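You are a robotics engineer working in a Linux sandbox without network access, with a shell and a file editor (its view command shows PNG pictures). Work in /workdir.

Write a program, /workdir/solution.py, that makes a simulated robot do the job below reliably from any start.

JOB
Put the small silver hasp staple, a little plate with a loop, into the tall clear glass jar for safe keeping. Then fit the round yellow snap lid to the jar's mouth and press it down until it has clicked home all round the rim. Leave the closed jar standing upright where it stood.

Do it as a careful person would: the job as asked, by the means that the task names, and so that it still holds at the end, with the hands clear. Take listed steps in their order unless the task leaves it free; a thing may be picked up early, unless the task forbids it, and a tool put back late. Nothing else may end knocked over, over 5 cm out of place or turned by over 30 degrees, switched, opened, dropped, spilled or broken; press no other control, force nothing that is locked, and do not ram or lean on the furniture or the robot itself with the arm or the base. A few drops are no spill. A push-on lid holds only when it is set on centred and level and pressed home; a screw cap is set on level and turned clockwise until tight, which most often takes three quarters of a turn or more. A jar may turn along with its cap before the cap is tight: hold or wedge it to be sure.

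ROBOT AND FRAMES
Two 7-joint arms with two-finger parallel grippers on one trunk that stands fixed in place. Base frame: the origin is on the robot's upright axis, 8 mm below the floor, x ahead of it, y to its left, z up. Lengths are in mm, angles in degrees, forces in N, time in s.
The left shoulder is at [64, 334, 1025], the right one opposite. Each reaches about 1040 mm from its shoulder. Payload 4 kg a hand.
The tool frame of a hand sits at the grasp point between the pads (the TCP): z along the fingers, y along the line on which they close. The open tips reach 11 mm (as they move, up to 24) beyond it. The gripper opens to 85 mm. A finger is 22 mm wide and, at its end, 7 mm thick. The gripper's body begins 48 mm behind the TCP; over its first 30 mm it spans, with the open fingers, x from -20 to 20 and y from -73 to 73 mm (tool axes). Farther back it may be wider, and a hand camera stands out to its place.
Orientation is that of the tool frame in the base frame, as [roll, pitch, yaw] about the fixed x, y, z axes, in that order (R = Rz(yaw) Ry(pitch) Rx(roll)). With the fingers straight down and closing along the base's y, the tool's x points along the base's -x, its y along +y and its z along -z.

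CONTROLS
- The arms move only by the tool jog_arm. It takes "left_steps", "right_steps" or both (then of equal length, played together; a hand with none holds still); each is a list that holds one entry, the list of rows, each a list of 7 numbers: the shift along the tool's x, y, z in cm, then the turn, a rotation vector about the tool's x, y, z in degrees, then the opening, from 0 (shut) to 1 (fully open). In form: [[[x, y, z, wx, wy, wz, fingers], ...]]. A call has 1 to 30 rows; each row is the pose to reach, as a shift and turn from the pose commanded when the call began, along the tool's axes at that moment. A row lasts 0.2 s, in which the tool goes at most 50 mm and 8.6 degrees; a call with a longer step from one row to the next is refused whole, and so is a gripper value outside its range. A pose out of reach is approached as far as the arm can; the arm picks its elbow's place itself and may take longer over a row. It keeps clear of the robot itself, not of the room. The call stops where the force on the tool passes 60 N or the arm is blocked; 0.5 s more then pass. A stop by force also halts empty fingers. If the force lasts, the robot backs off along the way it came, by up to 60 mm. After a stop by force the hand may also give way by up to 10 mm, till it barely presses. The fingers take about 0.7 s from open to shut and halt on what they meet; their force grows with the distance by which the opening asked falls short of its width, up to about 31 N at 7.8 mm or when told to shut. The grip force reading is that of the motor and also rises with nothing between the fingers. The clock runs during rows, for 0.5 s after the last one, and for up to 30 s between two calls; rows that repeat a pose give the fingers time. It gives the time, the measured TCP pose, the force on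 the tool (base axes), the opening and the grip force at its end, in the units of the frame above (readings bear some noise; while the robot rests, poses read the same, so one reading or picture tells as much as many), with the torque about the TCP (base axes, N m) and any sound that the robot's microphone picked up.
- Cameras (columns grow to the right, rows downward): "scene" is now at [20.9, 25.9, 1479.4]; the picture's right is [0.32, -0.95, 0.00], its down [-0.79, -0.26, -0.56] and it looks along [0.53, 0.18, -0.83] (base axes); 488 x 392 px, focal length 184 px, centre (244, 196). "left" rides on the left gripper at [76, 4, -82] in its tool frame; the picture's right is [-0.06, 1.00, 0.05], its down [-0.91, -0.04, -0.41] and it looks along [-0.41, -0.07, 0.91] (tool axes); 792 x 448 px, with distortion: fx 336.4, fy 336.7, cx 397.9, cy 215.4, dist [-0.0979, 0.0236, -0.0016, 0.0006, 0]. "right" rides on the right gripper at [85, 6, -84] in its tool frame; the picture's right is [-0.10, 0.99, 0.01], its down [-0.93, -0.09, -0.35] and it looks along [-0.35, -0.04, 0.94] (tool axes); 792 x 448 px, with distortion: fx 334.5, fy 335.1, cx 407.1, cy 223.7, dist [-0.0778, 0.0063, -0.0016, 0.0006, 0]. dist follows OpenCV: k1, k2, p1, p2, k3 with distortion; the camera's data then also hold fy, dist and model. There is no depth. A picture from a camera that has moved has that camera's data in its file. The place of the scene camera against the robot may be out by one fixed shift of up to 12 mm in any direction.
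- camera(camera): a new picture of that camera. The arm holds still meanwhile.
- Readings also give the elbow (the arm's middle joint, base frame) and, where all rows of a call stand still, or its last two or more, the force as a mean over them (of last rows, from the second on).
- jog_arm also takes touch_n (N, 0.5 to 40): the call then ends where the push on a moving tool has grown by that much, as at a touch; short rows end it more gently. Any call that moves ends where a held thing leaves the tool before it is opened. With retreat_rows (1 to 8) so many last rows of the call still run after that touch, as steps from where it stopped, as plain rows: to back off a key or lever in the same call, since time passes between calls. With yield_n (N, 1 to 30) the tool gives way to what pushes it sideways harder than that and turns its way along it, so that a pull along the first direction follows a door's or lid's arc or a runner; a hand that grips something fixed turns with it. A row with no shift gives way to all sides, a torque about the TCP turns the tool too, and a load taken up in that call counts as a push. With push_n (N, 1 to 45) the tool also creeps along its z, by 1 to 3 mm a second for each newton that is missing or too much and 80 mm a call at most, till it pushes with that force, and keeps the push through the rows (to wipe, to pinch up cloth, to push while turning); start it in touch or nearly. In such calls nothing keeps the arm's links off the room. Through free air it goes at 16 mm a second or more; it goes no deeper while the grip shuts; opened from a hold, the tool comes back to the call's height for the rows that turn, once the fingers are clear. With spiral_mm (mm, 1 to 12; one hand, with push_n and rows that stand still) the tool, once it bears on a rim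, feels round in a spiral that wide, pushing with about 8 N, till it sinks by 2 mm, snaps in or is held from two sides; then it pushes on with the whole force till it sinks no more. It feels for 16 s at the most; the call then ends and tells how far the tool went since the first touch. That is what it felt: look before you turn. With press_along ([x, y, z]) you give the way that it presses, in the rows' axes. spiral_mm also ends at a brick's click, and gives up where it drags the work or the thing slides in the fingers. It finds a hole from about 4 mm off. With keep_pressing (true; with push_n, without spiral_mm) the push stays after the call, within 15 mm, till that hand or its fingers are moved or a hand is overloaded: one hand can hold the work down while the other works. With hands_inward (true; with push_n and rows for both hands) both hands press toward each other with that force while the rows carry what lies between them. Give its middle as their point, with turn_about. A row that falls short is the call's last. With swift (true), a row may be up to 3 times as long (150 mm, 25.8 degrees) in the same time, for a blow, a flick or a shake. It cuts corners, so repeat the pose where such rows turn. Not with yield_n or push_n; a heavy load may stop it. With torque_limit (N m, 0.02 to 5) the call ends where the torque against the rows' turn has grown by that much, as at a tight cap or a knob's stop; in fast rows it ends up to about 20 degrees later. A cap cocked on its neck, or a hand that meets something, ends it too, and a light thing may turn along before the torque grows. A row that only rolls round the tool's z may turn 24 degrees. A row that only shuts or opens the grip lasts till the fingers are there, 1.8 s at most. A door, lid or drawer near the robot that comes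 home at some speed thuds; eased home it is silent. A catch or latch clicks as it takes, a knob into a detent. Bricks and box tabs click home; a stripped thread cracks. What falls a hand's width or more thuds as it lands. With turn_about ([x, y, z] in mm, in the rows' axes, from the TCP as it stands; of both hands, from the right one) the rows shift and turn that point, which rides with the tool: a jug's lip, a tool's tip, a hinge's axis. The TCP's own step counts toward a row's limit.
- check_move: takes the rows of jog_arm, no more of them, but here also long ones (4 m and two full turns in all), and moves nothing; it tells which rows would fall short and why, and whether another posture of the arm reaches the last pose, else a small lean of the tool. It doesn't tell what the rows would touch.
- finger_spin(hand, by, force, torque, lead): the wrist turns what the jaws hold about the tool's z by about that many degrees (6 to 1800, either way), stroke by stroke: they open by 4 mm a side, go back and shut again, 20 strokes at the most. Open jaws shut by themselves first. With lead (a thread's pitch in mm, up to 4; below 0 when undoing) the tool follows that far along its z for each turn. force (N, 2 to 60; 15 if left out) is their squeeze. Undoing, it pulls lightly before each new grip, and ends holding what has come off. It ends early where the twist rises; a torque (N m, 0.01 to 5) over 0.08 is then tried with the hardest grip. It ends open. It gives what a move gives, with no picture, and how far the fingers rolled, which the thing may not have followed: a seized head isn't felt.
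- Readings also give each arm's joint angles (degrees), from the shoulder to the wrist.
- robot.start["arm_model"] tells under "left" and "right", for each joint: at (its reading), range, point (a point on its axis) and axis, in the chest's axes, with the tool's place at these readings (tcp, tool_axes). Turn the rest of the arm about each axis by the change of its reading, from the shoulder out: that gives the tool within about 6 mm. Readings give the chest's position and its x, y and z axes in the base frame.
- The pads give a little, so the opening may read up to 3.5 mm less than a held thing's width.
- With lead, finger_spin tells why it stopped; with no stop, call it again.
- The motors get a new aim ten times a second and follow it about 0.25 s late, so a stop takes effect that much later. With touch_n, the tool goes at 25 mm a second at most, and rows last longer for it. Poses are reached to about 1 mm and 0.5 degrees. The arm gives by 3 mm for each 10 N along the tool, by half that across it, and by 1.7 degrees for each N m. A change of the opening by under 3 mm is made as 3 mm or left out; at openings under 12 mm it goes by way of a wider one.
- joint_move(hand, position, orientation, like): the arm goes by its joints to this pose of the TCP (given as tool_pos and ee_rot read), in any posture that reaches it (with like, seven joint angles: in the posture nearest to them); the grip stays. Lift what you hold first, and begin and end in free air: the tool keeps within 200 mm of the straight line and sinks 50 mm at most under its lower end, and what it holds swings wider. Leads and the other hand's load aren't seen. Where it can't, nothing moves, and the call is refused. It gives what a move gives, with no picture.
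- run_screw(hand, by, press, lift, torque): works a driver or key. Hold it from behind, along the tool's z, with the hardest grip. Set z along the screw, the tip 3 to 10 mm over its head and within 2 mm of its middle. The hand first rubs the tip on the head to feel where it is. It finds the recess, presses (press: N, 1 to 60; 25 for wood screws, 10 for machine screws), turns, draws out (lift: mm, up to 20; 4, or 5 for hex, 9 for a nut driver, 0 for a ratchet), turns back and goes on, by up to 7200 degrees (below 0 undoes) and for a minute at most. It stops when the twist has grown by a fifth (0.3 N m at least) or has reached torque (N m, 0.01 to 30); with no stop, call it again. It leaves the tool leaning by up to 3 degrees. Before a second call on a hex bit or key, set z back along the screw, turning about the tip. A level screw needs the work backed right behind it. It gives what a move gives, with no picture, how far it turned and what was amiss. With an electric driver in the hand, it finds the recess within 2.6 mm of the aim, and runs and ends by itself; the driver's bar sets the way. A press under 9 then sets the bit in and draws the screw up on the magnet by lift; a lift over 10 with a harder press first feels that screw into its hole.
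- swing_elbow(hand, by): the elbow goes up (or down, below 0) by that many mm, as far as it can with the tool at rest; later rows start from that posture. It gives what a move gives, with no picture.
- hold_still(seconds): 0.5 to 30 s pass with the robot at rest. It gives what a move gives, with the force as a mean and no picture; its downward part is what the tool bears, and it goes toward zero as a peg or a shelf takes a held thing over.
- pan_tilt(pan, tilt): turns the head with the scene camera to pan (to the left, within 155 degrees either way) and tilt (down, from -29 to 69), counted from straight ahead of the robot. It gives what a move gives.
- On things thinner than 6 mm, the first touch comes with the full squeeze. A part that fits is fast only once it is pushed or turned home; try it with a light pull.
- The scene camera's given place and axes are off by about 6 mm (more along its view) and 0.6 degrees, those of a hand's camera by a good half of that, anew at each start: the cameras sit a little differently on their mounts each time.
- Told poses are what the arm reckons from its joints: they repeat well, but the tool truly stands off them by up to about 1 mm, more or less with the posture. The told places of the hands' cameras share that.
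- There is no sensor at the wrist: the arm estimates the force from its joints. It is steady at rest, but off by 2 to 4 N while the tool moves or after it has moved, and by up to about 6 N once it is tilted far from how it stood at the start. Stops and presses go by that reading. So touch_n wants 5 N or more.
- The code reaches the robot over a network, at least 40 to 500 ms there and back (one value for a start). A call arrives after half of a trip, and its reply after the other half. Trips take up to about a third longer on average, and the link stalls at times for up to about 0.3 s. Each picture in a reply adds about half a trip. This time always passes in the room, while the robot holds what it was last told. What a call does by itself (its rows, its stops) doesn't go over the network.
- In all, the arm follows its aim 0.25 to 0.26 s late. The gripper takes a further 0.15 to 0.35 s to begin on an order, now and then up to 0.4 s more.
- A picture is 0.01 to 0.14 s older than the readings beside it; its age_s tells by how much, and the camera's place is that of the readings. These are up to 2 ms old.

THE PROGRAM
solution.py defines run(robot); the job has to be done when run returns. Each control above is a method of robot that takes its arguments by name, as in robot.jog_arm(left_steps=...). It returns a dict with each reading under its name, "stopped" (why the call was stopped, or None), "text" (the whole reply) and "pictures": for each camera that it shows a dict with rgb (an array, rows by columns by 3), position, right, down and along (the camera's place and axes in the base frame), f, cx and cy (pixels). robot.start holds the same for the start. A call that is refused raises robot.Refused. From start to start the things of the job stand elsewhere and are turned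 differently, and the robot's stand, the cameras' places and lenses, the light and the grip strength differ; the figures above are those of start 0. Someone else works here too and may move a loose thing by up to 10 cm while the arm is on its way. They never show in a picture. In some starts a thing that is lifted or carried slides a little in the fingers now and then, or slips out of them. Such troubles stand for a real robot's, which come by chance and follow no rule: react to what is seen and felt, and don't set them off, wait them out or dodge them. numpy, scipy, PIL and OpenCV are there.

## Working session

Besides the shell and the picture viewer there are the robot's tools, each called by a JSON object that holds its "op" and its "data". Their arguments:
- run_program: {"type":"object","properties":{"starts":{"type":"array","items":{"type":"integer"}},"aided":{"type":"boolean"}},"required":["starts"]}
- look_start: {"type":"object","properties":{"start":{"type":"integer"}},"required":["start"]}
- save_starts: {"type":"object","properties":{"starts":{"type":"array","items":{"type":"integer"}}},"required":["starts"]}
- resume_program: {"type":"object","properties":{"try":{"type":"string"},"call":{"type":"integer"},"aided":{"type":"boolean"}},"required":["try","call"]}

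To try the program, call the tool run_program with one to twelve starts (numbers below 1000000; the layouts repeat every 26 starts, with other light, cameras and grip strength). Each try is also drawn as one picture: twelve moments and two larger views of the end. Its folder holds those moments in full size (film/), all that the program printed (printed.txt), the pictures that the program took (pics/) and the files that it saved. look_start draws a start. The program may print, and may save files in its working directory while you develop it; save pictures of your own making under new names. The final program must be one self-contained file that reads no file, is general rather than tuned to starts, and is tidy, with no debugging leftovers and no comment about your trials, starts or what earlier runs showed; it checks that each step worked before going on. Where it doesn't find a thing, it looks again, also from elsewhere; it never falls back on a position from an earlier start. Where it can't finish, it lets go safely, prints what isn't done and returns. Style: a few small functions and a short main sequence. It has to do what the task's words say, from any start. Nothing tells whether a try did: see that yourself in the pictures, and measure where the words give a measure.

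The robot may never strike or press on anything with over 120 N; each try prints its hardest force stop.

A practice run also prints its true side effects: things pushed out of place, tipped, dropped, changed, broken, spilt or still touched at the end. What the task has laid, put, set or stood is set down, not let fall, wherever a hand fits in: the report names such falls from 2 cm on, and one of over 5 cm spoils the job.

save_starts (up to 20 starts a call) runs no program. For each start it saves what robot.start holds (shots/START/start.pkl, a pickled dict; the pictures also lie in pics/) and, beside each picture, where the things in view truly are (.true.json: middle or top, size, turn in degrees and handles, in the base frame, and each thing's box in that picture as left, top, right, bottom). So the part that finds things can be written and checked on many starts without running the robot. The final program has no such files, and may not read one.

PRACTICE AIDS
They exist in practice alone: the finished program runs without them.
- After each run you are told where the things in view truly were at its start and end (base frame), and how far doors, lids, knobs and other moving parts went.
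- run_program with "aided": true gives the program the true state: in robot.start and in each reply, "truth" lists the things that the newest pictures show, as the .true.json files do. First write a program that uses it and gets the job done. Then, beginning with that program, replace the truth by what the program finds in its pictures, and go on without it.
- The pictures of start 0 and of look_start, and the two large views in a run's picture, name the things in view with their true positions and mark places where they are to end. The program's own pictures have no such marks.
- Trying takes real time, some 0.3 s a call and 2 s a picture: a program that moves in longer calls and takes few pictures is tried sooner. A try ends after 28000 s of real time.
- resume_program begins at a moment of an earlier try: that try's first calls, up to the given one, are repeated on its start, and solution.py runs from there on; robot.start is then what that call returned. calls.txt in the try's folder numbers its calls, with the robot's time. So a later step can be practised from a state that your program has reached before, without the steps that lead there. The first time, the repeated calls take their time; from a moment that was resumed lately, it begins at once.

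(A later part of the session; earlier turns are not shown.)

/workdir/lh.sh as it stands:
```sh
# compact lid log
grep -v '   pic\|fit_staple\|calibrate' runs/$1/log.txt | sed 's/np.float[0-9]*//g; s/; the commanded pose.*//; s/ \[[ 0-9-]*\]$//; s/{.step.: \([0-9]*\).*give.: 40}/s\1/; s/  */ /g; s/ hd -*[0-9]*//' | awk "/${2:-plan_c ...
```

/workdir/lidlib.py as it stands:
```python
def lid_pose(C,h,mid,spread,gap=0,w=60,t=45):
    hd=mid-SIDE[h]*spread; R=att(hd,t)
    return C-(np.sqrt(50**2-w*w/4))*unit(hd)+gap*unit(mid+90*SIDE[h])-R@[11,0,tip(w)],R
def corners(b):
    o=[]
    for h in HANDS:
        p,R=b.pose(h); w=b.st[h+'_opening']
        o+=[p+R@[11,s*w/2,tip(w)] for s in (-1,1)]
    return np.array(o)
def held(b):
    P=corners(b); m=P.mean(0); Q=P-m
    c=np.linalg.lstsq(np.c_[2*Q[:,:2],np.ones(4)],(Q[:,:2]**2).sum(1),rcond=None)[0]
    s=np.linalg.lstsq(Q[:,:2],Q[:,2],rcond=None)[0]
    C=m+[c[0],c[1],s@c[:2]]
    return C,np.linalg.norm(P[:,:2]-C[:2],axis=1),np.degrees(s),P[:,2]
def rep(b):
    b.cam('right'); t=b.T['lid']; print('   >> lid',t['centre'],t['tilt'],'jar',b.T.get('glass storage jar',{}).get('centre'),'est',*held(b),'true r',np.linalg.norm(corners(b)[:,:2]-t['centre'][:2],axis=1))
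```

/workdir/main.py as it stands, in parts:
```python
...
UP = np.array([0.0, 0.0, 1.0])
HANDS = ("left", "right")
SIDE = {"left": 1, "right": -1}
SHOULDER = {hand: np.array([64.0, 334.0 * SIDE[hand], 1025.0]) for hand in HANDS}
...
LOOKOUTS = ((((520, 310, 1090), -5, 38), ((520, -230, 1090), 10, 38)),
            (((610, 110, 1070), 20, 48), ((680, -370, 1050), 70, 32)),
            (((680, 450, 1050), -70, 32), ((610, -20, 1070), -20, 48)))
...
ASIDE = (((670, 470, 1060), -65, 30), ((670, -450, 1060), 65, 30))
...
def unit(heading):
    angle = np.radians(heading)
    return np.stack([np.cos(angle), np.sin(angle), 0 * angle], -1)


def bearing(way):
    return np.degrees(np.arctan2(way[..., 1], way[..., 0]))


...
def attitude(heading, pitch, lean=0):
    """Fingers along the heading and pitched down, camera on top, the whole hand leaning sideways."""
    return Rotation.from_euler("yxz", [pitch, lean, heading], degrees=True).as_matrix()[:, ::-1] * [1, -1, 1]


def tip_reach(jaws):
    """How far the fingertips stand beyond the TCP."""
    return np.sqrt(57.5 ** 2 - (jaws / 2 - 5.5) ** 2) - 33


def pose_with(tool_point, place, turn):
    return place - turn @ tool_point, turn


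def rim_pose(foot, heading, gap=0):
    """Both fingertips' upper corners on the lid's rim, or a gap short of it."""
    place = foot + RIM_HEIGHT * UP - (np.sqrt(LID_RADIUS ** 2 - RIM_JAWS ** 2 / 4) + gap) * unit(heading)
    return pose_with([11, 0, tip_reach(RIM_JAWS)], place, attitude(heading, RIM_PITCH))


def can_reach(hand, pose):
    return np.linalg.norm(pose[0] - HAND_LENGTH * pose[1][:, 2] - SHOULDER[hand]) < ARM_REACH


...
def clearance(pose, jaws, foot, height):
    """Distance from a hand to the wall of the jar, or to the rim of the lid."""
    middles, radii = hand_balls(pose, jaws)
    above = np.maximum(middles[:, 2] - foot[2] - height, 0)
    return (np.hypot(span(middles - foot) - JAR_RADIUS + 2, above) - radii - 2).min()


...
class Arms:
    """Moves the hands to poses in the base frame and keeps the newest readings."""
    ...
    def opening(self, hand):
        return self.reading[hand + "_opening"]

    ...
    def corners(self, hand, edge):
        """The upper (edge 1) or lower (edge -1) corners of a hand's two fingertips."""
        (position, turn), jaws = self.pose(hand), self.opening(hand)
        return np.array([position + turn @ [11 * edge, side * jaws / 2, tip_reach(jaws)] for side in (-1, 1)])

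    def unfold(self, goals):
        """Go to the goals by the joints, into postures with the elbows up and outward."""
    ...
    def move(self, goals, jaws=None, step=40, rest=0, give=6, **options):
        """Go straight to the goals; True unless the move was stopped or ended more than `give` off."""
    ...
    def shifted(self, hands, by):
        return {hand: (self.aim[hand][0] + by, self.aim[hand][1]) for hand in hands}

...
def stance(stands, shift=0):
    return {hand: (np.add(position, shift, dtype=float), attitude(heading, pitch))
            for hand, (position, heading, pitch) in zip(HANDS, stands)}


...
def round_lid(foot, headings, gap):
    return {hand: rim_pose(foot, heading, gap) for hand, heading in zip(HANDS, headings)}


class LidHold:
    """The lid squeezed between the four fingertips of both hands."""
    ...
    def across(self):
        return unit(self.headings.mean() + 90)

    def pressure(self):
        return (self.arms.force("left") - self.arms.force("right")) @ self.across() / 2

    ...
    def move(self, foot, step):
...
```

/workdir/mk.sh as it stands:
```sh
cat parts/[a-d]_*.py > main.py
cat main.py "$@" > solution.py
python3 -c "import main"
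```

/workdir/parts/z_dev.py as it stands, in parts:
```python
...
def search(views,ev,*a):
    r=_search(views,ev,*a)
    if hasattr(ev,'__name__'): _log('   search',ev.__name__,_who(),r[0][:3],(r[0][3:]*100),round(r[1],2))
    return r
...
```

```bash
cd /workdir && cat > ops.py <<'E'
import re,glob,sys,numpy as np
for d in sorted(sum((glob.glob('runs/%s_start*'%r) for r in sys.argv[1:]),[])):
    try: L=open(d+'/log.txt').read().split('\n')
    except: continue
    o=[];left=0
    for i,l in enumerate(L):
        if re.match(r'[\d.]+ move/',l):
            o.append([float(re.search(r'op ([\d.]+)',L[i+k]).group(1)) for k in (1,2)]); left+='left the tool' in l
    if o:
        o=np.array(o); pc=[l for l in L if 'plan_carry' in l][0]
        print(d[5:],len(o),'jump',abs(np.diff(o,axis=0)).mean(0).round(1),'min',o.min(0),'max',o.max(0),'left',left,re.findall(r'-?\d+',pc))
E
python3 ops.py 016 017; sh lh.sh 017_start0 plan_carry 22; sh lh.sh 016_start25 plan_carry 22
```

```text
016_start1 11 jump [0.  0.2] min [60.  59.5] max [60.4 61.2] left 0 ['-63', '90', '-63', '90']
016_start25 15 jump [0.5 0.6] min [58.9 58.2] max [62.1 61.1] left 1 ['-48', '108', '-54', '102']
016_start7 10 jump [0.1 0.1] min [60.7 60.7] max [61.9 61.7] left 0 ['-60', '96', '-60', '96']
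017_start0 24 jump [3.1 2.2] min [53.6 52.1] max [69.9 65.7] left 4 ['-84', '84', '-84', '84']
017_start10 29 jump [3.6 1.8] min [52.5 56.1] max [72.  65.7] left 4 ['-78', '90', '-78', '90']
017_start11 9 jump [0.4 0.1] min [60.3 60.7] max [62.2 61.4] left 0 ['-93', '75', '-93', '75']
017_start12 9 jump [0.1 0.1] min [60.8 60.8] max [61.2 61.6] left 0 ['-60', '99', '-72', '87']
017_start13 10 jump [0. 0.] min [61.2 61.2] max [61.6 61.6] left 0 ['-69', '87', '-72', '84']
017_start2 15 jump [0.1 0.3] min [59.9 59.9] max [61.6 61.6] left 0 ['-72', '84', '-81', '75']
017_start3 10 jump [0.8 0.5] min [61.5 61.5] max [65.2 64. ] left 1 ['-63', '96', '-63', '96']
017_start4 9 jump [0.6 0.4] min [59.6 57.1] max [63.6 59.6] left 0 ['-84', '84', '-84', '84']
017_start5 50 jump [0.3 0.2] min [60.4 59.6] max [64.8 61.6] left 1 ['-81', '69', '-81', '69']
017_start6 12 jump [0.4 0.8] min [62.5 58. ] max [64.1 66.8] left 0 ['-75', '93', '-75', '93']
017_start8 9 jump [0.3 0.3] min [59.3 59.5] max [61.1 61.1] left 0 ['-66', '102', '-69', '99']
017_start9 10 jump [3.6 1.8] min [60.  57.2] max [70.  63.2] left 1 ['-81', '81', '-84', '78']

 plan_carry close_jar (array([-84, 84]), array([-84, 84]))
153.3 reach_round_lid/fit_lid {'jaws': 60} True  | err [0.7 0.9 0.3] F [0.1, 2.5, 1.4] op 60.4 | err [0.2 0.3 0.4] F [1.2, -0.8, 2.3] op 60.4
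 check_jar [0.29 0.38]
 search lid_evidence fit_level_lid/reach_round_lid/fit_lid [ 713.12 -156.88 786.88] [0. 0.] 0.85
163.3 reach_round_lid/fit_lid {'step': 8, 'touch_n': 10} True  | err [-0.3 -0.2 -0.5] F [-1.1, 2.6, 0.6] op 60.4 | err [-0. -0.4 -0.3] F [1.0, -1.0, 2.0] op 60.4
 search lid_evidence fit_near_lid/reach_round_lid/fit_lid [ 712.62 -156.12 785.88] [0.78 0. ] 0.81
165.8 reach_round_lid/fit_lid/close_jar {'step': 4, 'rest': 2} True  | err [0.5 0.2 0.5] F [-0.8, 2.2, 0.5] op 60.4 | err [ 0.2 -0.3 0.2] F [0.0, -0.4, 2.4] op 60.4
167.9 move/fit_lid/close_jar s4 True  | err [ 3.9 6.9 -0.7] F [-1.4, 11.7, -0.5] op 61.9 | err [ 2.2 -8.6 -0. ] F [0.7, -9.0, 2.6] op 52.4 felt [ 716.44 -154.57 785.95] squeeze 10.4 pressure 9.0 idle 1.3 trim -0.3
170.8 move/fit_lid/close_jar s4 True  | err [ 3. 6.6 -0.9] F [-0.7, 10.2, 1.7] op 63.1 | err [ 1.8 -7.5 -0.3] F [2.0, -10.5, 3.1] op 62.7 felt [ 715.36 -156.45 786.65] squeeze 12.7 pressure 9.0 idle 1.3 trim 0.1
173.2 move/fit_lid/close_jar s4 True  | err [ 4.8 11.6 -2.7] F [-3.0, 18.0, -1.0] op 53.6 | err [ 4.1 -14.3 -0.6] F [1.7, -15.6, 2.8] op 59.3 felt [ 718.07 -158.98 804.43] squeeze 11.2 pressure 15.5 idle 1.3 trim 1.1
174.6 move/carry/fit_lid s15 False stopped in row 1 (right hand): the held thing left the tool | err [ 5.3 10. -160.8] F [-1.1, 5.7, 1.6] op 56.6 | err [ 4.2 -13. -159.3] F [1.1, -4.6, 1.0] op 56.6 felt [ 718.56 -157.71 815.97] squeeze 16.7 pressure 3.9 idle 1
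178.3 move/carry/fit_lid s15 True  | err [ 4.7 11. 0.8] F [-2.7, 20.9, 1.5] op 67.3 | err [ 2.8 -14.3 -1.8] F [3.0, -18.9, 1.2] op 58.9 felt [ 716.94 -155.29 976.75] squeeze 13.4 pressure 18.6 idle 1.3 trim -1.2
181.8 move/carry/fit_lid s15 True  | err [ 3.9 9.8 -1.9] F [-0.3, 19.1, -0.6] op 64.2 | err [ 3.1 -11.1 -1.1] F [0.4, -17.6, 2.2] op 59.3 felt [664.07 3.03 975.52] squeeze 10.9 pressure 17.0 idle 1.3 trim -0.4
185.2 move/carry/fit_lid s15 True  | err [ 2.5 8.7 -1.5] F [-1.1, 17.9, 2.1] op 63.1 | err [ 1.8 -8.2 -0.4] F [0.8, -16.9, 2.5] op 59.3 felt [609.97 161.99 976.01] squeeze 9.1 pressure 16.1 idle 1.3 trim 0.0
188.2 move/centre/set_lid_on s5 True  | err [ 1.9 6.8 -0.5] F [0.3, 16.2, -0.4] op 63.1 | err [ 1.2 -6.8 -0.3] F [1.2, -13.2, 1.8] op 58.9 felt [609.32 161.8 957.03] squeeze 9.1 pressure 13.4 idle 1.3 trim -0.2
190.0 move/centre/set_lid_on s5 True  | err [ 1.3 5.1 -0.8] F [-1.8, 15.8, 1.2] op 69.9 | err [ 0.5 -4.4 -0.2] F [-0.2, -14.9, 1.2] op 58.1 felt [606.45 163.51 957.88] squeeze 9.1 pressure 14.0 idle 1.3 trim -0.7
191.4 move/centre/set_lid_on s5 True  | err [ 2.1 7.8 -1.5] F [0.1, 19.5, -1.0] op 60.0 | err [ 1.8 -7.9 -0.7] F [0.2, -18.3, 2.3] op 58.5 felt [608.96 156.97 955.77] squeeze 7.0 pressure 17.6 idle 1.3 trim -0.0
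193.8 move/centre/set_lid_on s5 True  | err [ 1.1 5.1 -1.4] F [0.6, 13.4, 1.0] op 62.3 | err [ 0.8 -5.3 -0.1] F [1.2, -12.2, 2.0] op 58.1 felt [606.44 161.35 957.99] squeeze 7.0 pressure 11.5 idle 1.3 trim 0.2
196.3 move/centre/set_lid_on s5 False stopped in row 3 (right hand): the held thing left the tool | err [ 2.4 8.7 -1.7] F [-0.4, 8.8, 0.5] op 55.9 | err [ 2.2 -8.9 -1.4] F [0.5, -6.8, 1.6] op 52.1 felt [609.56 160.3 955.57] squeeze 10.9 pressure 6.5 idle 1.3 t
197.9 move/centre/set_lid_on s5 True  | err [-0.3 -2.2 2.6] F [0.8, 5.9, 2.7] op 61.2 | err [0.2 1.8 3.1] F [1.6, -6.1, 3.8] op 60.4
199.4 back_off/release {'step': 4} True  | err [-0.8 -4. 0.4] F [-0.9, 1.7, 0.2] op 60.4 | err [-1.7 4.3 1.2] F [0.5, -0.8, 1.9] op 59.7

 plan_carry close_jar (array([-48, 108]), array([-54, 102]))
303.7 reach_round_lid/fit_lid {'jaws': 60} True  | err [-0.4 -0.2 -0.2] F [-1.8, 0.2, -0.5] op 60.5 | err [-0. -0.7 -0.1] F [-2.7, 0.8, 0.0] op 60.5
 check_jar [1.18 1.28]
 search lid_evidence fit_level_lid/reach_round_lid/fit_lid [ 639.38 -238.12 780.67] [0. 0.] 0.64
313.0 reach_round_lid/fit_lid {'step': 8, 'touch_n': 10} True  | err [-0.4 0.4 0.1] F [-0.3, -1.6, 1.7] op 60.5 | err [ 0.5 -0.4 -0.5] F [-2.4, 0.3, -0.1] op 60.5
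 search lid_evidence fit_near_lid/reach_round_lid/fit_lid [ 639.12 -240.38 779.67] [0.78 0. ] 0.65
315.6 reach_round_lid/fit_lid/close_jar {'step': 4, 'rest': 2} True  | err [-0.4 -0. -0.2] F [-0.9, -0.5, 0.3] op 60.5 | err [ 0.3 -0. 0.1] F [-3.2, -0.8, -0.7] op 60.5
317.2 move/fit_lid/close_jar s4 True  | err [-2.9 3.3 -0.3] F [-6.7, 6.1, 2.6] op 61.4 | err [ 3.7 -6.7 1.2] F [5.3, -5.7, -1.3] op 60.8 felt [ 639.71 -241.84 781.16] squeeze 10.7 pressure 8.6 idle -0.4 trim 0.5
318.5 move/fit_lid/close_jar s4 True  | err [-3.8 5.3 -0.8] F [-8.9, 9.6, 2.8] op 61.4 | err [ 5. -8.9 1.1] F [8.1, -9.3, -2.0] op 61.1 felt [ 640.14 -241.93 780.86] squeeze 10.7 pressure 12.9 idle -0.4 trim 0.8
320.7 move/fit_lid/close_jar s4 True  | err [-4.2 5.8 -5.1] F [-8.2, 7.7, -1.2] op 62.1 | err [ 4.5 -8. 1.6] F [5.0, -6.7, -0.7] op 61.1 felt [ 639.53 -241.05 798.97] squeeze 12.5 pressure 10.0 idle -0.4 trim 2.6
324.1 move/carry/fit_lid s15 True  | err [-4.4 5.9 -4.2] F [-13.5, 12.7, -1.3] op 62.1 | err [ 4.9 -11.9 0.7] F [10.6, -12.9, -1.2] op 60.2 felt [ 639.58 -242.81 968.83] squeeze 9.7 pressure 17.6 idle -0.4 trim 2.4
328.0 move/carry/fit_lid s15 False stopped in row 8 (right hand): the held thing left the tool | err [-3. 5.9 -1.8] F [0.3, -1.9, 0.3] op 58.9 | err [ 5.7 -11.2 0.3] F [-1.9, -2.1, -0.6] op 58.2 felt [ 665.56 -172.82 969.4 ] squeeze 17.5 pressure 0.0 idle -0.4
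329.4 move/carry/fit_lid s15 True ['heard: thud'] | err [-0.5 0.6 -1.1] F [-1.7, 0.2, 0.0] op 58.9 | err [ 0. -0.6 -0.2] F [-1.5, 0.8, 0.1] op 61.1
330.9 back_off/release {'step': 4} True  | err [-0.1 -0.1 -0.6] F [0.3, -0.9, -0.4] op 58.9 | err [ 0.3 -0. 0. ] F [-3.3, 1.8, -1.0] op 61.1
331.9 back_off/rise {'step': 20} True  | err [-0.8 0.3 0. ] F [0.8, -0.5, -0.8] op 58.9 | err [-0.1 -0.1 0.6] F [-1.3, 1.4, -0.5] op 61.1
333.4 rise {'jaws': 85} True  | err [-0.6 -0. -1.1] F [0.4, -1.0, 0.5] op 84.8 | err [-0.1 -0. 0.2] F [-2.0, -0.1, -0.3] op 85.1
 search jar_evidence survey [ 686.88 -101.25 780.52] [] 0.61
 search lid_evidence fit_level_lid/survey [ 695. -210. 780.52] [0. 0.] 0.4
 search lid_evidence fit_level_lid/survey [665. -76.25 941.02] [0. 0.] 0.05
 plan_slide slide_lid/close_jar [ 639. -224. 780.52]
 plan_reach slide_lid/close_jar ('right', 20, array([ 0.57, -0. , -0.82]))
```

```bash
cd /workdir && ls; ls runs | tr '\n' ' '; ls runs/017_start0; grep -n "jog_arm\|camera" runs/017_start0/calls.txt | cut -c1-100 | sed -n 30,60p
```

```text
base.py
cal.pkl
data.py
dv.py
e1.py
e2.py
e3.py
e4.py
e5.py
e6.py
ed.py
lg.sh
lh.sh
lidlib.py
main.py
mk.sh
mont.py
ops.py
parts
pics
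runs
seepics.py
shots
solution.py
start0
t1.py
t10.py
t11.py
t12.py
t13.py
t2.py
t3.py
t4.py
t5.py
t6.py
t7.py
t8.py
t9.py
tmp
truth.pkl
v_core.py
v_find.py
v_staple.py
vis.py
003_start1 004_start1 005_start1 006_start1 007_start1 008_start1 009_start1 010_start1 011_start0 011_start1 011_start2 012_start0 012_start1 012_start10 012_start11 012_start2 012_start3 012_start4 012_start5 012_start6 012_start7 012_start8 012_start9 013_start12 013_start13 013_start14 013_start15 013_start16 013_start17 013_start18 013_start19 013_start20 013_start21 013_start22 013_start23 014_start24 014_start25 015_start1 015_start13 016_start1 016_start13 016_start25 016_start7 017_start0 017_start10 017_start11 017_start12 017_start13 017_start2 017_start3 017_start4 017_start5 017_start6 017_start8 017_start9 calls.txt
film
film.png
log.txt
pics
printed.txt
solution.py
views.pkl
38:38 112.5 s jog_arm
39:39 112.7 s camera
40:40 112.9 s camera
43:43 128.7 s jog_arm
44:44 128.9 s camera
45:45 129.1 s camera
48:48 146.2 s jog_arm
49:49 146.4 s camera
50:50 146.6 s camera
51:51 153.3 s jog_arm
52:52 153.5 s camera
53:53 153.7 s camera
54:54 163.3 s jog_arm
55:55 163.5 s camera
56:56 163.7 s camera
57:57 165.8 s jog_arm
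58:58 167.9 s jog_arm
59:59 170.8 s jog_arm
60:60 173.2 s jog_arm
61:61 174.6 s jog_arm
62:62 178.3 s jog_arm
63:63 181.8 s jog_arm
64:64 185.2 s jog_arm
65:65 188.2 s jog_arm
66:66 190.0 s jog_arm
67:67 191.4 s jog_arm
68:68 193.8 s jog_arm
69:69 196.3 s jog_arm
70:70 197.9 s jog_arm
71:71 199.4 s jog_arm
72:72 200.6 s jog_arm
```

```bash
cd /workdir && for f in e1 e2 e3; do echo "## $f"; head -c 1300 $f.py; done; grep -n "JAW\|jaws\|op=" lidlib.py | head
```

```text
## e1
def lid_pose(C,h,mid,spread,gap=0,w=60,t=45):
    hd=mid-SIDE[h]*spread; R=att(hd,t)
    return C-(np.sqrt(50**2-w*w/4)+gap)*unit(hd)-R@[11,0,tip(w)],R
def run(robot):
    b=Bot(robot)
    b.jm('left',[600,280,1100],att(0,50)); b.jm('right',[600,-220,1100],att(0,50))
    b.cam('left');b.cam('right')
    J=np.array(b.T['glass storage jar']['centre']); S=np.array(b.T['hasp staple']['centre']); L=np.array(b.T['lid']['centre'])
    z0=b.T['lid']['foot_top_z'][0]; J[2]=S[2]=L[2]=z0
    yaw=b.T['hasp staple']['yaw']; hd=yaw%180-90
    R=att(hd,65); g=S+UP*12-R@[0,0,23]
    b.move({'left':(g+UP*60,R)},op=30); b.cam('left')
    b.move({'left':(g,R)},step=15); b.cam('left')
    b.shift(['left'],0,op=0,hold=2); b.cam('left')
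    b.shift(['left'],UP*230); b.cam('left')
    R=att(-28,65); g=J+UP*200-R@[0,0,23]
    b.move({'left':(g+15*unit(-28),R)}); b.cam('left')
    b.move({'right':(J+UP*130-unit(60)*260,att(60,0))}); b.cam('right')
    b.shift(['left'],-UP*140,step=5,touch_n=6); b.cam('left'); b.cam('right')
    b.shift(['left'],UP*12); 
    b.shift(['left'],0,op=14,hold=2); b.cam('left'); b.cam('right')
    b.shift(['left'],UP*150); b.cam('left')
    b.move({h:lid_pose(L+UP*260,h,0,65,15) for h in HANDS},op=60)
## e2
def run(robot):
    b=Bot(robot); b.op={h:60 for h in HANDS}
    J=np.array([737,-33,774.4]); L=np.array([719,-252,774.4])
    b.move({h:lid_pose(L+UP*260,h,15,68,15) for h in HANDS})
    b.move({h:lid_pose(L+UP*40,h,15,68,15) for h in HANDS})
    b.move({h:lid_pose(L+UP*18,h,15,68,15) for h in HANDS},step=10)
    for g in (0,-4,-8,-12):
        b.move({h:lid_pose(L+UP*18,h,15,68,g) for h in HANDS},step=5,hold=2); rep(b)
    b.shift(HANDS,UP*40,step=10); rep(b)
    b.shift(HANDS,UP*160,step=15); rep(b)
    b.move({h:lid_pose(J+UP*218,h,3,68,-12) for h in HANDS},step=15); rep(b)
    b.move({h:lid_pose(J+UP*190,h,3,68,-12) for h in HANDS},step=15); rep(b)
## e3
OFF=np.array([0,0,0])
def run(robot):
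    b=Bot(robot); b.op={h:60 for h in HANDS}
    J=np.array([737,-33,774.4])
    b.aim={h:lid_pose(J+UP*190,h,3,68,-12) for h in HANDS}
    for i in range(3):
        C,r,s,z=held(b); d=J+OFF+UP*187-C
        b.move({h:(b.aim[h][0]+d+UP*(z.mean()-z[2*k:2*k+2].mean()),b.aim[h][1]) for k,h in enumerate(HANDS)},hold=1); rep(b)
    for i in range(5):
        b.shift(HANDS,-4*UP,hold=1); rep(b)
    b.move({h:(b.pose(h)[0]+3*unit(3+90*SIDE[h]),b.aim[h][1]) for h in HANDS},step=4); rep(b)
    b.move({h:(b.pose(h)[0]+12*unit(3+90*SIDE[h]),b.aim[h][1]) for h in HANDS},step=4); rep(b)
    b.shift(HANDS,50*UP)
    b.move({'right':(J+UP*220-unit(60)*180,att(60,20))})
    b.move({'right':(J+UP*100-unit(60)*130,att(60,0))}); rep(b)
    R=att(-28,55); p=J+UP*183-R@[-11,0,24]
    b.move({'left':(p+UP*30,R)},op=0,hold=2); rep(b)
    b.move({'left':(p-UP*20,R)},step=4,touch_n=6); rep(b)
    for i in range(9):
        b.shift(['left'],-4*UP,hold=2); rep(b)
    b.shift(['left'],70*UP); rep(b)
```

```bash
cd /workdir && cat > e7.py <<'E'


def run(robot):
    np.set_printoptions(precision=1, suppress=True, linewidth=200)
    arms = Arms(robot); T={}
    def tr(h):
        for t in robot.camera(camera=h).get('truth') or []: T[t['name']]=t
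        t=T['lid'] if 'lid' in T else None
        return t and (t['centre'],t['tilt'])
    arms.unfold(stance(LOOKOUTS[0])); tr('left'); tr('right')
    z=T['lid']['foot_top_z'][0]
    J=np.r_[T['glass storage jar']['centre'][:2],z]
    L=np.r_[T['lid']['centre'][:2],z]
    def grip(L,hd,pitch,w,jaws):
        return pose_with([11,0,tip_reach(w)],L+17*UP-np.sqrt(49.5**2-w*w/4)*unit(hd),attitude(hd,pitch))
    opts=[(min(clearance(grip(L,hd,p,80,85),85,J,164),20)+0.3*p-0.05*abs(hd-bearing(L-SHOULDER[h])),h,hd,p) for h in HANDS for hd in range(-90,91,10) for p in (45,) if can_reach(h,grip(L+100*UP,hd,p,80,85))]
    _,h,hd,p=max(opts)
    arms.move(stance(ASIDE)|{h:grip(L+220*UP,hd,p,80,85)})
    out=[]
    for w in (80,74,68,62):
        L=np.r_[T['lid']['centre'][:2],z]
        arms.move({h:grip(L+40*UP,hd,p,w,85)})
        arms.move({h:grip(L,hd,p,w,85)},step=10)
        arms.move({h:grip(L,hd,p,w,85)},jaws=w-9,rest=3); o1=arms.opening(h)
        arms.move({h:grip(L+40*UP,hd,p,w,85)},step=10,rest=12); o2=arms.opening(h)
        c,t=tr(h); out.append(f"{w}: {o1} {o2} dz{c[2]-z-12.6:.0f} t{t}")
        arms.move({h:grip(L,hd,p,w,85)},step=10)
        arms.move({h:grip(L,hd,p,w,85)},jaws=85,rest=2); tr(h)
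        if c[2]-z<25: break
    print(' | '.join(out))
E
sh mk.sh e7.py
```

```text
(no output)
```

{"op": "run_program", "data": {"starts": [0,1,2,3,5,7,10,12], "aided": true}}

```text
start 0: the program ran to its end; ended at 37 s after 14 calls; force stops 0; side effects: none; picture: runs/018_start0/film.png
truly, at the start (base frame, mm): hasp staple middle [734.0, 145.0, 798.0], turned 78.0 degrees; glass storage jar middle [607.0, 160.0, 870.0], turned 164.0 degrees
truly, at the end (base frame, mm): hasp staple middle [734.0, 145.0, 798.0], turned 78.0 degrees; glass storage jar middle [607.0, 160.0, 870.0], turned 164.0 degrees; lid middle [718.0, -161.0, 800.0], turned -85.0 degrees; sheet offcut middle [937.0, -554.0, 793.0], turned -91.0 degrees; hinge leaf middle [952.0, -566.0, 791.0], turned to 0.0 degrees (shut 0.0, open -180.0); black hinge middle [938.0, -605.0, 795.0], turned 1.0 degrees; hinge leaf middle [957.0, -588.0, 803.0], turned to 0.0 degrees (shut 0.0, open -180.0); black hinge middle [955.0, -567.0, 789.0], turned -123.0 degrees; hinge leaf middle [937.0, -626.0, 803.0], turned to -0.0 degrees (shut 0.0, open -180.0); black hinge middle [939.0, -626.0, 804.0], turned -122.0 degrees; black hinge middle [958.0, -590.0, 801.0], turned -132.0 degrees; black hinge middle [959.0, -597.0, 794.0], turned -126.0 degrees; hole punch middle [1089.0, -21.0, 797.0], turned 5.0 degrees; hinge leaf middle [961.0, -617.0, 798.0], turned to 0.0 degrees (shut 0.0, open -180.0); black hinge middle [961.0, -617.0, 795.0], turned -140.0 degrees; hinge leaf middle [974.0, -600.0, 797.0], turned to -45.2 degrees (shut 0.0, open -180.0)
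truly, parts that move: hinge leaf turns from 0 (shut) to -180 (open) degrees: 0 at the start, 0 to 0 on the way, 0 at the end; hinge leaf turns from 0 (shut) to -180 (open) degrees: 0 at the start, 0 to 0 on the way, 0 at the end; hinge leaf turns from 0 (shut) to -180 (open) degrees: -58.8 at the start, -58.8 to -58.8 on the way, -58.8 at the end; hinge leaf turns from 0 (shut) to -180 (open) degrees: 0 at the start, 0 to 0 on the way, 0 at the end; hinge leaf turns from 0 (shut) to -180 (open) degrees: -14.5 at the start, -14.5 to -14.5 on the way, -14.5 at the end; hinge leaf turns from 0 (shut) to -180 (open) degrees: -86.8 at the start, -86.8 to -86.8 on the way, -86.8 at the end; hinge leaf turns from 0 (shut) to -180 (open) degrees: 0 at the start, 0 to 0 on the way, 0 at the end; hinge leaf turns from 0 (shut) to -180 (open) degrees: 0 at the start, 0 to 0 on the way, 0 at the end
80: 71.4 71.1 dz-1 t0

start 1: the program ran to its end; ended at 43 s after 14 calls; force stops 0; side effects: none; picture: runs/018_start1/film.png
truly, at the start (base frame, mm): hasp staple middle [777.0, 283.0, 785.0], turned 75.0 degrees; glass storage jar middle [737.0, -33.0, 856.0], turned -55.0 degrees
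truly, at the end (base frame, mm): hasp staple middle [777.0, 283.0, 785.0], turned 75.0 degrees; glass storage jar middle [737.0, -33.0, 856.0], turned -55.0 degrees; lid middle [725.0, -256.0, 787.0], turned -96.0 degrees; hole punch middle [1115.0, -204.0, 783.0], turned -8.0 degrees; spare bolt guide middle [992.0, -582.0, 779.0], turned -21.0 degrees; rivet snap middle [948.0, -679.0, 789.0], turned 143.0 degrees; front bolt guide middle [1015.0, -616.0, 823.0], slid to 41.4 (shut 29.0, open 85.0)
truly, parts that move: hinge leaf turns from 0 (shut) to -180 (open) degrees: 0 at the start, 0 to 0 on the way, 0 at the end; hinge leaf turns from 0 (shut) to -180 (open) degrees: -86.8 at the start, -86.8 to -86.8 on the way, -86.8 at the end; hinge leaf turns from 0 (shut) to -180 (open) degrees: -14.5 at the start, -14.5 to -14.5 on the way, -14.5 at the end; hinge leaf turns from 0 (shut) to -180 (open) degrees: 0 at the start, 0 to 0 on the way, 0 at the end; hinge leaf turns from 0 (shut) to -180 (open) degrees: 0 at the start, 0 to 0 on the way, 0 at the end; hinge leaf turns from 0 (shut) to -180 (open) degrees: 0 at the start, 0 to 0 on the way, 0 at the end; front bolt guide slides from 29 (shut) to 85 (open) mm: 41.4 at the start, 41.4 to 41.4 on the way, 41.4 at the end
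80: 71.2 71.2 dz0 t0

start 2: the program ran to its end; ended at 35 s after 14 calls; force stops 0; side effects: none; picture: runs/018_start2/film.png
truly, at the start (base frame, mm): hasp staple middle [720.0, 370.0, 791.0], turned -52.0 degrees; glass storage jar middle [796.0, 110.0, 863.0], turned -179.0 degrees
truly, at the end (base frame, mm): hasp staple middle [720.0, 370.0, 791.0], turned -52.0 degrees; glass storage jar middle [796.0, 110.0, 863.0], turned -179.0 degrees; lid middle [751.0, -119.0, 793.0], turned -83.0 degrees; old punched disc middle [817.0, 477.0, 781.0], turned -46.0 degrees; punched disc middle [817.0, 428.0, 781.0], turned -53.0 degrees; punched disc middle [818.0, 417.0, 781.0], turned -41.0 degrees; old punched disc middle [828.0, 456.0, 781.0], turned -38.0 degrees; old punched disc middle [831.0, 441.0, 781.0], turned -14.0 degrees; punched disc middle [827.0, 408.0, 781.0], turned 112.0 degrees; punched disc middle [844.0, 473.0, 781.0], turned -72.0 degrees; old punched disc middle [843.0, 429.0, 781.0], turned -44.0 degrees; punched disc middle [846.0, 439.0, 781.0], turned -19.0 degrees; punched disc middle [852.0, 482.0, 781.0], turned -53.0 degrees; old punched disc middle [833.0, 386.0, 781.0], turned -46.0 degrees; punched disc middle [796.0, 336.0, 781.0], turned -34.0 degrees; old punched disc middle [846.0, 413.0, 781.0], turned -81.0 degrees
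80: 71.1 71.1 dz-1 t0

start 3: the program ran to its end; ended at 37 s after 14 calls; force stops 0; side effects: none; picture: runs/018_start3/film.png
truly, at the start (base frame, mm): hasp staple middle [848.0, 78.0, 798.0], turned -124.0 degrees; glass storage jar middle [704.0, -85.0, 869.0], turned 176.0 degrees
truly, at the end (base frame, mm): hasp staple middle [848.0, 78.0, 798.0], turned -124.0 degrees; glass storage jar middle [704.0, -85.0, 869.0], turned 176.0 degrees; lid middle [688.0, -287.0, 800.0], turned -96.0 degrees; small tin middle [755.0, 649.0, 817.0], turned -97.0 degrees; steel backing bar middle [931.0, 412.0, 800.0], turned -97.0 degrees; kitchen scale tare button middle [744.0, 777.0, 807.0], slid to -0.0 (shut 0.0, open 2.0); hole punch middle [1080.0, -246.0, 796.0], turned -9.0 degrees; ball-pein hammer middle [943.0, -555.0, 800.0], turned 32.0 degrees
truly, parts that move: kitchen scale tare button slides from 0 (shut) to 2 (open) mm: -0 at the start, -0 to -0 on the way, -0 at the end
80: 79.2 70.8 dz0 t0

start 5: the program ran to its end; ended at 59 s after 22 calls; force stops 0; side effects: none; picture: runs/018_start5/film.png
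truly, at the start (base frame, mm): hasp staple middle [683.0, 384.0, 788.0], turned 149.0 degrees; glass storage jar middle [765.0, 258.0, 859.0], turned -23.0 degrees
truly, at the end (base frame, mm): hasp staple middle [683.0, 384.0, 788.0], turned 149.0 degrees; glass storage jar middle [765.0, 258.0, 859.0], turned -23.0 degrees; lid middle [748.0, -174.0, 789.0], turned -94.0 degrees; black hinge middle [934.0, -631.0, 790.0], turned -140.0 degrees; hole punch middle [1134.0, -82.0, 786.0], turned -3.0 degrees; hinge leaf middle [949.0, -643.0, 787.0], turned to -45.2 degrees (shut 0.0, open -180.0); black hinge middle [948.0, -642.0, 778.0], turned -156.0 degrees
truly, parts that move: hinge leaf turns from 0 (shut) to -180 (open) degrees: 0 at the start, 0 to 0 on the way, 0 at the end; hinge leaf turns from 0 (shut) to -180 (open) degrees: 0 at the start, 0 to 0 on the way, 0 at the end; hinge leaf turns from 0 (shut) to -180 (open) degrees: -58.9 at the start, -58.9 to -58.9 on the way, -58.9 at the end; hinge leaf turns from 0 (shut) to -180 (open) degrees: 0 at the start, 0 to 0 on the way, 0 at the end; hinge leaf turns from 0 (shut) to -180 (open) degrees: -86.8 at the start, -86.8 to -86.8 on the way, -86.8 at the end; hinge leaf turns from 0 (shut) to -180 (open) degrees: -14.5 at the start, -14.5 to -14.5 on the way, -14.5 at the end; hinge leaf turns from 0 (shut) to -180 (open) degrees: 0 at the start, 0 to 0 on the way, 0 at the end; hinge leaf turns from 0 (shut) to -180 (open) degrees: -45.2 at the start, -45.2 to -45.2 on the way, -45.2 at the end
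80: 78.0 78.0 dz38 t0 | 74: 66.0 65.2 dz-1 t0

start 7: the program ran to its end; ended at 37 s after 14 calls; force stops 0; side effects: none; picture: runs/018_start7/film.png
truly, at the start (base frame, mm): hasp staple middle [813.0, 90.0, 781.0], turned -28.0 degrees; glass storage jar middle [715.0, 57.0, 852.0], turned -66.0 degrees
truly, at the end (base frame, mm): glass storage jar middle [715.0, 57.0, 852.0], turned -66.0 degrees; lid middle [806.0, -158.0, 783.0], turned -113.0 degrees; hole punch middle [1137.0, -17.0, 779.0], turned 2.0 degrees; black hinge middle [926.0, -556.0, 774.0], turned -143.0 degrees; ball-pein hammer middle [1057.0, -345.0, 783.0], turned 42.0 degrees; hinge leaf middle [937.0, -570.0, 777.0], turned to -19.7 degrees (shut 0.0, open -180.0); sheet offcut middle [954.0, -540.0, 776.0], turned -94.0 degrees; spare bolt guide middle [1100.0, -364.0, 776.0], turned 9.0 degrees; black hinge middle [938.0, -572.0, 772.0], turned -145.0 degrees; black hinge middle [942.0, -594.0, 780.0], turned -111.0 degrees; spare bolt guide middle [1078.0, -410.0, 775.0], turned -12.0 degrees; black hinge middle [952.0, -592.0, 778.0], turned -2.0 degrees; hinge leaf middle [969.0, -553.0, 774.0], turned to 0.0 degrees (shut 0.0, open -180.0); hinge leaf middle [972.0, -576.0, 786.0], turned to 0.0 degrees (shut 0.0, open -180.0); black hinge middle [974.0, -578.0, 784.0], turned -136.0 degrees; black hinge middle [971.0, -555.0, 772.0], turned -126.0 degrees
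truly, parts that move: hinge leaf turns from 0 (shut) to -180 (open) degrees: 0 at the start, 0 to 0 on the way, 0 at the end; hinge leaf turns from 0 (shut) to -180 (open) degrees: 0 at the start, 0 to 0 on the way, 0 at the end; hinge leaf turns from 0 (shut) to -180 (open) degrees: -58.9 at the start, -58.9 to -58.9 on the way, -58.9 at the end; hinge leaf turns from 0 (shut) to -180 (open) degrees: -86.8 at the start, -86.8 to -86.8 on the way, -86.8 at the end; hinge leaf turns from 0 (shut) to -180 (open) degrees: 0 at the start, 0 to 0 on the way, 0 at the end; hinge leaf turns from 0 (shut) to -180 (open) degrees: -53.9 at the start, -53.9 to -53.9 on the way, -53.9 at the end; hinge leaf turns from 0 (shut) to -180 (open) degrees: -19.7 at the start, -19.7 to -19.7 on the way, -19.7 at the end; hinge leaf turns from 0 (shut) to -180 (open) degrees: 0 at the start, 0 to 0 on the way, 0 at the end
80: 71.3 71.3 dz0 t0

start 10: the program crashed; ended at 17 s after 5 calls; force stops 0; side effects: none; picture: runs/018_start10/film.png
truly, at the start (base frame, mm): hasp staple middle [720.0, 273.0, 789.0], turned 49.0 degrees; glass storage jar middle [725.0, 112.0, 860.0], turned -136.0 degrees
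truly, at the end (base frame, mm): 
Traceback (most recent call last):
  File "solution.py", line 802, in run
    z=T['lid']['foot_top_z'][0]
      ~^^^^^^^
KeyError: 'lid'

start 12: the program ran to its end; ended at 34 s after 14 calls; force stops 0; side effects: none; picture: runs/018_start12/film.png
truly, at the start (base frame, mm): hasp staple middle [696.0, 297.0, 798.0], turned 58.0 degrees; glass storage jar middle [759.0, 12.0, 869.0], turned -14.0 degrees
truly, at the end (base frame, mm): hasp staple middle [696.0, 297.0, 798.0], turned 58.0 degrees; glass storage jar middle [759.0, 12.0, 869.0], turned -14.0 degrees; lid middle [750.0, -124.0, 800.0], turned -84.0 degrees; old punched disc middle [808.0, 473.0, 788.0], turned -45.0 degrees; steel backing bar middle [817.0, 614.0, 801.0], turned -83.0 degrees; small tin middle [589.0, 803.0, 817.0], turned -83.0 degrees; hole punch middle [1118.0, 11.0, 796.0], turned 5.0 degrees; ball-pein hammer middle [1059.0, -322.0, 800.0], turned 46.0 degrees; spare bolt guide middle [1102.0, -338.0, 792.0], turned 12.0 degrees
80: 71.3 71.3 dz0 t0
```

```bash
cd /workdir && grep -n "^[0-9]* 2[67][0-9]\." runs/017_start5/calls.txt; cat > e8.py <<'E'


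def run(robot):
    arms = Arms(robot); arms.jaws=dict.fromkeys(HANDS,60)
    def tr(h):
        print([(t['centre'],t['tilt']) for t in robot.camera(camera=h).get('truth') if t['name']=='lid'], arms.opening(h))
    tr('left');tr('right')
    arms.move(arms.shifted(HANDS,50*UP),step=20)
    tr('left');tr('right')
E
sh mk.sh e8.py
```

```text
98:98 262.0 s jog_arm
99:99 268.0 s jog_arm
100:100 270.6 s jog_arm
101:101 273.8 s jog_arm
102:102 275.4 s jog_arm
```

{"op": "resume_program", "data": {"try": "017_start5", "call": 100, "aided": true}}

```text
start 5: the program ran to its end; ended at 274 s after 5 calls; force stops 0; side effects: none; picture: runs/019_start5/film.png
truly, at the start (base frame, mm): hasp staple middle [683.0, 384.0, 788.0], turned 149.0 degrees; glass storage jar middle [765.0, 258.0, 859.0], turned -23.0 degrees
truly, at the end (base frame, mm): glass storage jar middle [766.0, 258.0, 859.0], turned -23.0 degrees; lid middle [747.0, -158.0, 839.0], turned -92.0 degrees; rivet middle [1063.0, -355.0, 779.0], turned -85.0 degrees; hole punch middle [1134.0, -82.0, 786.0], turned -3.0 degrees; ball-pein hammer middle [1033.0, -405.0, 789.0], turned 39.0 degrees
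truly, parts that move: hinge leaf turns from 0 (shut) to -180 (open) degrees: 0 at the start, 0 to 0 on the way, 0 at the end; hinge leaf turns from 0 (shut) to -180 (open) degrees: 0 at the start, 0 to 0 on the way, 0 at the end; hinge leaf turns from 0 (shut) to -180 (open) degrees: -14.5 at the start, -14.5 to -14.5 on the way, -14.5 at the end; hinge leaf turns from 0 (shut) to -180 (open) degrees: -86.8 at the start, -86.8 to -86.8 on the way, -86.8 at the end; hinge leaf turns from 0 (shut) to -180 (open) degrees: 0 at the start, 0 to 0 on the way, 0 at the end; hinge leaf turns from 0 (shut) to -180 (open) degrees: -58.9 at the start, -58.9 to -58.9 on the way, -58.9 at the end; hinge leaf turns from 0 (shut) to -180 (open) degrees: 0 at the start, 0 to 0 on the way, 0 at the end; left drawer slides from 0 (shut) to 330 (open) mm: 0 at the start, 0 to 0 on the way, 0 at the end
[([746.0, -158.0, 790.0], 0)] 61.2
[([746.0, -158.0, 790.0], 0)] 60.4
[([747.0, -158.0, 840.0], 0)] 61.2
[([747.0, -158.0, 840.0], 0)] 60.4
```

```bash
cd /workdir && cat > e9.py <<'E'


RIM_JAWS=80
def run(robot):
    np.set_printoptions(precision=1, suppress=True, linewidth=200)
    arms = Arms(robot); T={}
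    def tr(h):
        for t in robot.camera(camera=h).get('truth') or []: T[t['name']]=t
        t=T['lid'] if 'lid' in T else None
        return t and (t['centre'],t['tilt'])
    arms.move(stance(ASIDE)); tr('right')
    L=np.r_[T['lid']['centre'][:2],T['lid']['foot_top_z'][0]]; hd=np.array([-81.,84])
    def rep(s):
        c=np.vstack([arms.corners(h,1) for h in HANDS])
        print(s,[arms.opening(h) for h in HANDS],[arms.reading[h+'_grasp_force'] for h in HANDS],'P %.1f'%(hold.pressure()-hold.idle),c.mean(0),c[:,2]-c[:,2].mean(),(arms.reading['stopped'] or '')[:70])
    def mv(foot,sq,jaws=None,step=4):
        arms.move({h:rim_pose(foot-SIDE[h]*sq*hold.across(),k) for h,k in zip(HANDS,hd)},jaws=jaws,step=step,rest=2,give=40)
    arms.move(round_lid(L+200*UP,hd,8),jaws=85)
    for jaws in (72,85):
        arms.move(round_lid(L,hd,8),step=15); arms.move(round_lid(L,hd,0),step=4,rest=2)
        hold=LidHold(arms,hd); rep('at')
        mv(L,0,jaws); rep('shut')
        mv(L,6); rep('sq6')
        sq=10 if jaws<85 else 15
        mv(L,sq); rep('sq')
        mv(L+20*UP,sq); rep('up')
        mv(L+150*UP,sq,step=15); rep('up'); print(tr('left'))
        mv(L+150*UP+[0,100,0],sq,step=15); rep('side')
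        mv(L+30*UP,sq,step=15); rep('down'); print(tr('left'))
        mv(L,sq); rep('down')
        mv(L,0); rep('ease')
        mv(L,0,85); rep('open')
        mv(L,-8); rep('off');print(tr('left'))
        L=np.r_[T['lid']['centre'][:2],L[2]]
E
sh mk.sh e9.py
```

```text
(no output)
```

{"op": "resume_program", "data": {"try": "017_start0", "call": 50, "aided": true}}

```text
start 0: the program crashed; ended at 152 s after 2 calls; force stops 0; side effects: none; picture: runs/020_start0/film.png
truly, at the start (base frame, mm): hasp staple middle [734.0, 145.0, 798.0], turned 78.0 degrees; glass storage jar middle [607.0, 160.0, 870.0], turned 164.0 degrees
truly, at the end (base frame, mm): hasp staple middle [600.0, 163.0, 803.0], turned 73.0 degrees; glass storage jar middle [607.0, 160.0, 870.0], turned 164.0 degrees; steel backing bar middle [789.0, 583.0, 801.0], turned -83.0 degrees; hinge leaf middle [835.0, -622.0, 800.0], turned to 0.0 degrees (shut 0.0, open -180.0); hinge leaf middle [819.0, -632.0, 797.0], turned to 0.0 degrees (shut 0.0, open -180.0); black hinge middle [849.0, -606.0, 795.0], turned -145.0 degrees; black hinge middle [838.0, -623.0, 798.0], turned -130.0 degrees; black hinge middle [802.0, -650.0, 797.0], turned -44.0 degrees; black hinge middle [821.0, -633.0, 794.0], turned -132.0 degrees; hinge leaf middle [808.0, -644.0, 793.0], turned to -58.8 degrees (shut 0.0, open -180.0); black hinge middle [849.0, -626.0, 804.0], turned -13.0 degrees; hinge leaf middle [862.0, -609.0, 799.0], turned to -86.8 degrees (shut 0.0, open -180.0); black hinge middle [858.0, -603.0, 789.0], turned -145.0 degrees; hinge leaf middle [893.0, -587.0, 795.0], turned to 0.0 degrees (shut 0.0, open -180.0); black hinge middle [896.0, -587.0,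 793.0], turned -105.0 degrees; black hinge middle [909.0, -571.0, 791.0], turned -140.0 degrees
truly, parts that move: hinge leaf turns from 0 (shut) to -180 (open) degrees: 0 at the start, 0 to 0 on the way, 0 at the end; hinge leaf turns from 0 (shut) to -180 (open) degrees: 0 at the start, 0 to 0 on the way, 0 at the end; hinge leaf turns from 0 (shut) to -180 (open) degrees: -86.8 at the start, -86.8 to -86.8 on the way, -86.8 at the end; hinge leaf turns from 0 (shut) to -180 (open) degrees: -58.8 at the start, -58.8 to -58.8 on the way, -58.8 at the end; hinge leaf turns from 0 (shut) to -180 (open) degrees: 0 at the start, 0 to 0 on the way, 0 at the end; left drawer slides from 0 (shut) to 330 (open) mm: 0 at the start, 0 to 0 on the way, 0 at the end
Traceback (most recent call last):
  File "solution.py", line 803, in run
    L=np.r_[T['lid']['centre'][:2],T['lid']['foot_top_z'][0]]; hd=np.array([-81.,84])
            ~^^^^^^^
KeyError: 'lid'
```

```bash
cd /workdir && sed -i "s/arms.move(stance(ASIDE)); tr('right')/arms.move(round_lid(np.array([700,-150,990.]),(-81,84),20)); tr('right')/" e9.py && sh mk.sh e9.py
```

```text
(no output)
```

{"op": "resume_program", "data": {"try": "017_start0", "call": 50, "aided": true}}

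```text
start 0: the program ran to its end; ended at 211 s after 35 calls; force stops 0; side effects: none; picture: runs/021_start0/film.png
truly, at the start (base frame, mm): hasp staple middle [734.0, 145.0, 798.0], turned 78.0 degrees; glass storage jar middle [607.0, 160.0, 870.0], turned 164.0 degrees
truly, at the end (base frame, mm): glass storage jar middle [607.0, 160.0, 870.0], turned 164.0 degrees; lid middle [712.0, -156.0, 800.0], turned -74.0 degrees; hole punch middle [1089.0, -21.0, 797.0], turned 5.0 degrees; ball-pein hammer middle [1028.0, -353.0, 800.0], turned 46.0 degrees
truly, parts that move: front bolt guide slides from 29 (shut) to 85 (open) mm: 41.4 at the start, 41.4 to 41.4 on the way, 41.4 at the end
at [85.1, 85.1] [0.1, 0.1] P 0.0 [ 708.1 -156.1  808.3] [ 0.6  1.  -0.6 -1. ] 
shut [76.4, 71.1] [3.2, 4.1] P 5.5 [ 710.6 -156.   805.6] [ 1.2  1.3 -1.2 -1.3] 
sq6 [68.8, 70.3] [1.2, 1.2] P 2.8 [ 712.  -157.1  804.7] [ 0.8  0.7 -0.7 -0.7] stopped in row 1 (left hand): the held thing left the tool; the comman
sq [80.2, 75.2] [26.3, 17.8] P 14.2 [ 713.2 -156.8  805.4] [ 0.4  0.2 -0.3 -0.3] 
up [80.2, 74.9] [25.9, 16.3] P 14.6 [ 713.1 -156.6  824.3] [ 0.3  0.1 -0.3 -0.2] 
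up [77.5, 77.5] [19.0, 17.6] P 15.0 [ 713.6 -157.2  954.8] [-0.2 -0.3  0.1  0.3] 
([718.0, -157.0, 950.0], 1)
side [77.5, 77.5] [18.7, 17.2] P 15.3 [713.2 -56.8 954.4] [ 0.4  0.1 -0.2 -0.2] 
down [77.1, 77.5] [18.2, 16.8] P 14.4 [ 713.6 -157.6  834.9] [-0.6 -0.6  0.4  0.8] 
([718.0, -158.0, 830.0], 2)
down [77.1, 77.5] [18.4, 16.9] P 15.8 [ 713.5 -157.5  805.6] [-0.2 -0.3  0.2  0.3] 
ease [73.0, 71.4] [2.1, 8.0] P 3.2 [ 711.2 -157.2  804.6] [-0.8 -1.2  0.9  1.1] stopped in row 5 (left hand): the held thing left the tool; the comman
open [85.1, 85.1] [0.1, 0.1] P 0.6 [ 708.9 -155.2  807.5] [ 0.2  0.2 -0.2 -0.2] 
off [85.1, 85.1] [0.1, 0.0] P -0.1 [ 708.3 -155.4  807.7] [ 0.3  0.4 -0.4 -0.4] 
([713.0, -155.0, 800.0], 0)
at [85.1, 85.1] [0.0, 0.2] P 0.0 [ 708.5 -154.4  807.9] [ 0.2  0.3 -0.3 -0.3] 
shut [85.1, 85.1] [0.1, 0.0] P -0.2 [ 708.5 -154.4  807.8] [ 0.2  0.3 -0.2 -0.2] 
sq6 [85.1, 85.5] [0.0, 0.1] P 3.5 [ 708.4 -155.   807.6] [ 0.   0.2 -0.1 -0.1] 
sq [85.9, 85.9] [0.2, 0.8] P 12.5 [ 711.9 -155.5  807.7] [ 0.1  0.2 -0.2 -0. ] 
up [86.3, 86.3] [0.0, 0.2] P 12.0 [ 711.6 -155.8  827.3] [-0.1 -0.  -0.1  0.3] 
up [86.3, 86.3] [0.0, 0.5] P 12.0 [ 711.6 -156.3  957. ] [ 0.2  0.2 -0.3 -0.1] 
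([715.0, -156.0, 950.0], 0)
side [86.3, 86.3] [0.3, 0.2] P 11.9 [711.5 -55.8 957. ] [ 0.6  0.6 -0.6 -0.5] 
down [86.3, 86.3] [0.3, 0.4] P 10.7 [ 711.6 -155.6  836.6] [-0.1  0.1 -0.2  0.2] 
([715.0, -156.0, 829.0], 1)
down [86.3, 86.3] [0.8, 0.8] P 10.7 [ 711.7 -155.4  807.9] [ 0.1  0.1 -0.3  0.1] 
ease [85.1, 85.1] [0.0, 0.0] P -0.4 [ 708.3 -154.9  807.9] [ 0.3  0.4 -0.3 -0.3] 
open [85.1, 85.1] [0.0, 0.0] P -0.3 [ 708.4 -154.9  807.9] [ 0.1  0.2 -0.2 -0.2] 
off [85.1, 85.1] [0.1, 0.1] P -0.5 [ 708.3 -154.7  807.8] [ 0.3  0.4 -0.3 -0.3] 
([712.0, -156.0, 800.0], 0)
```

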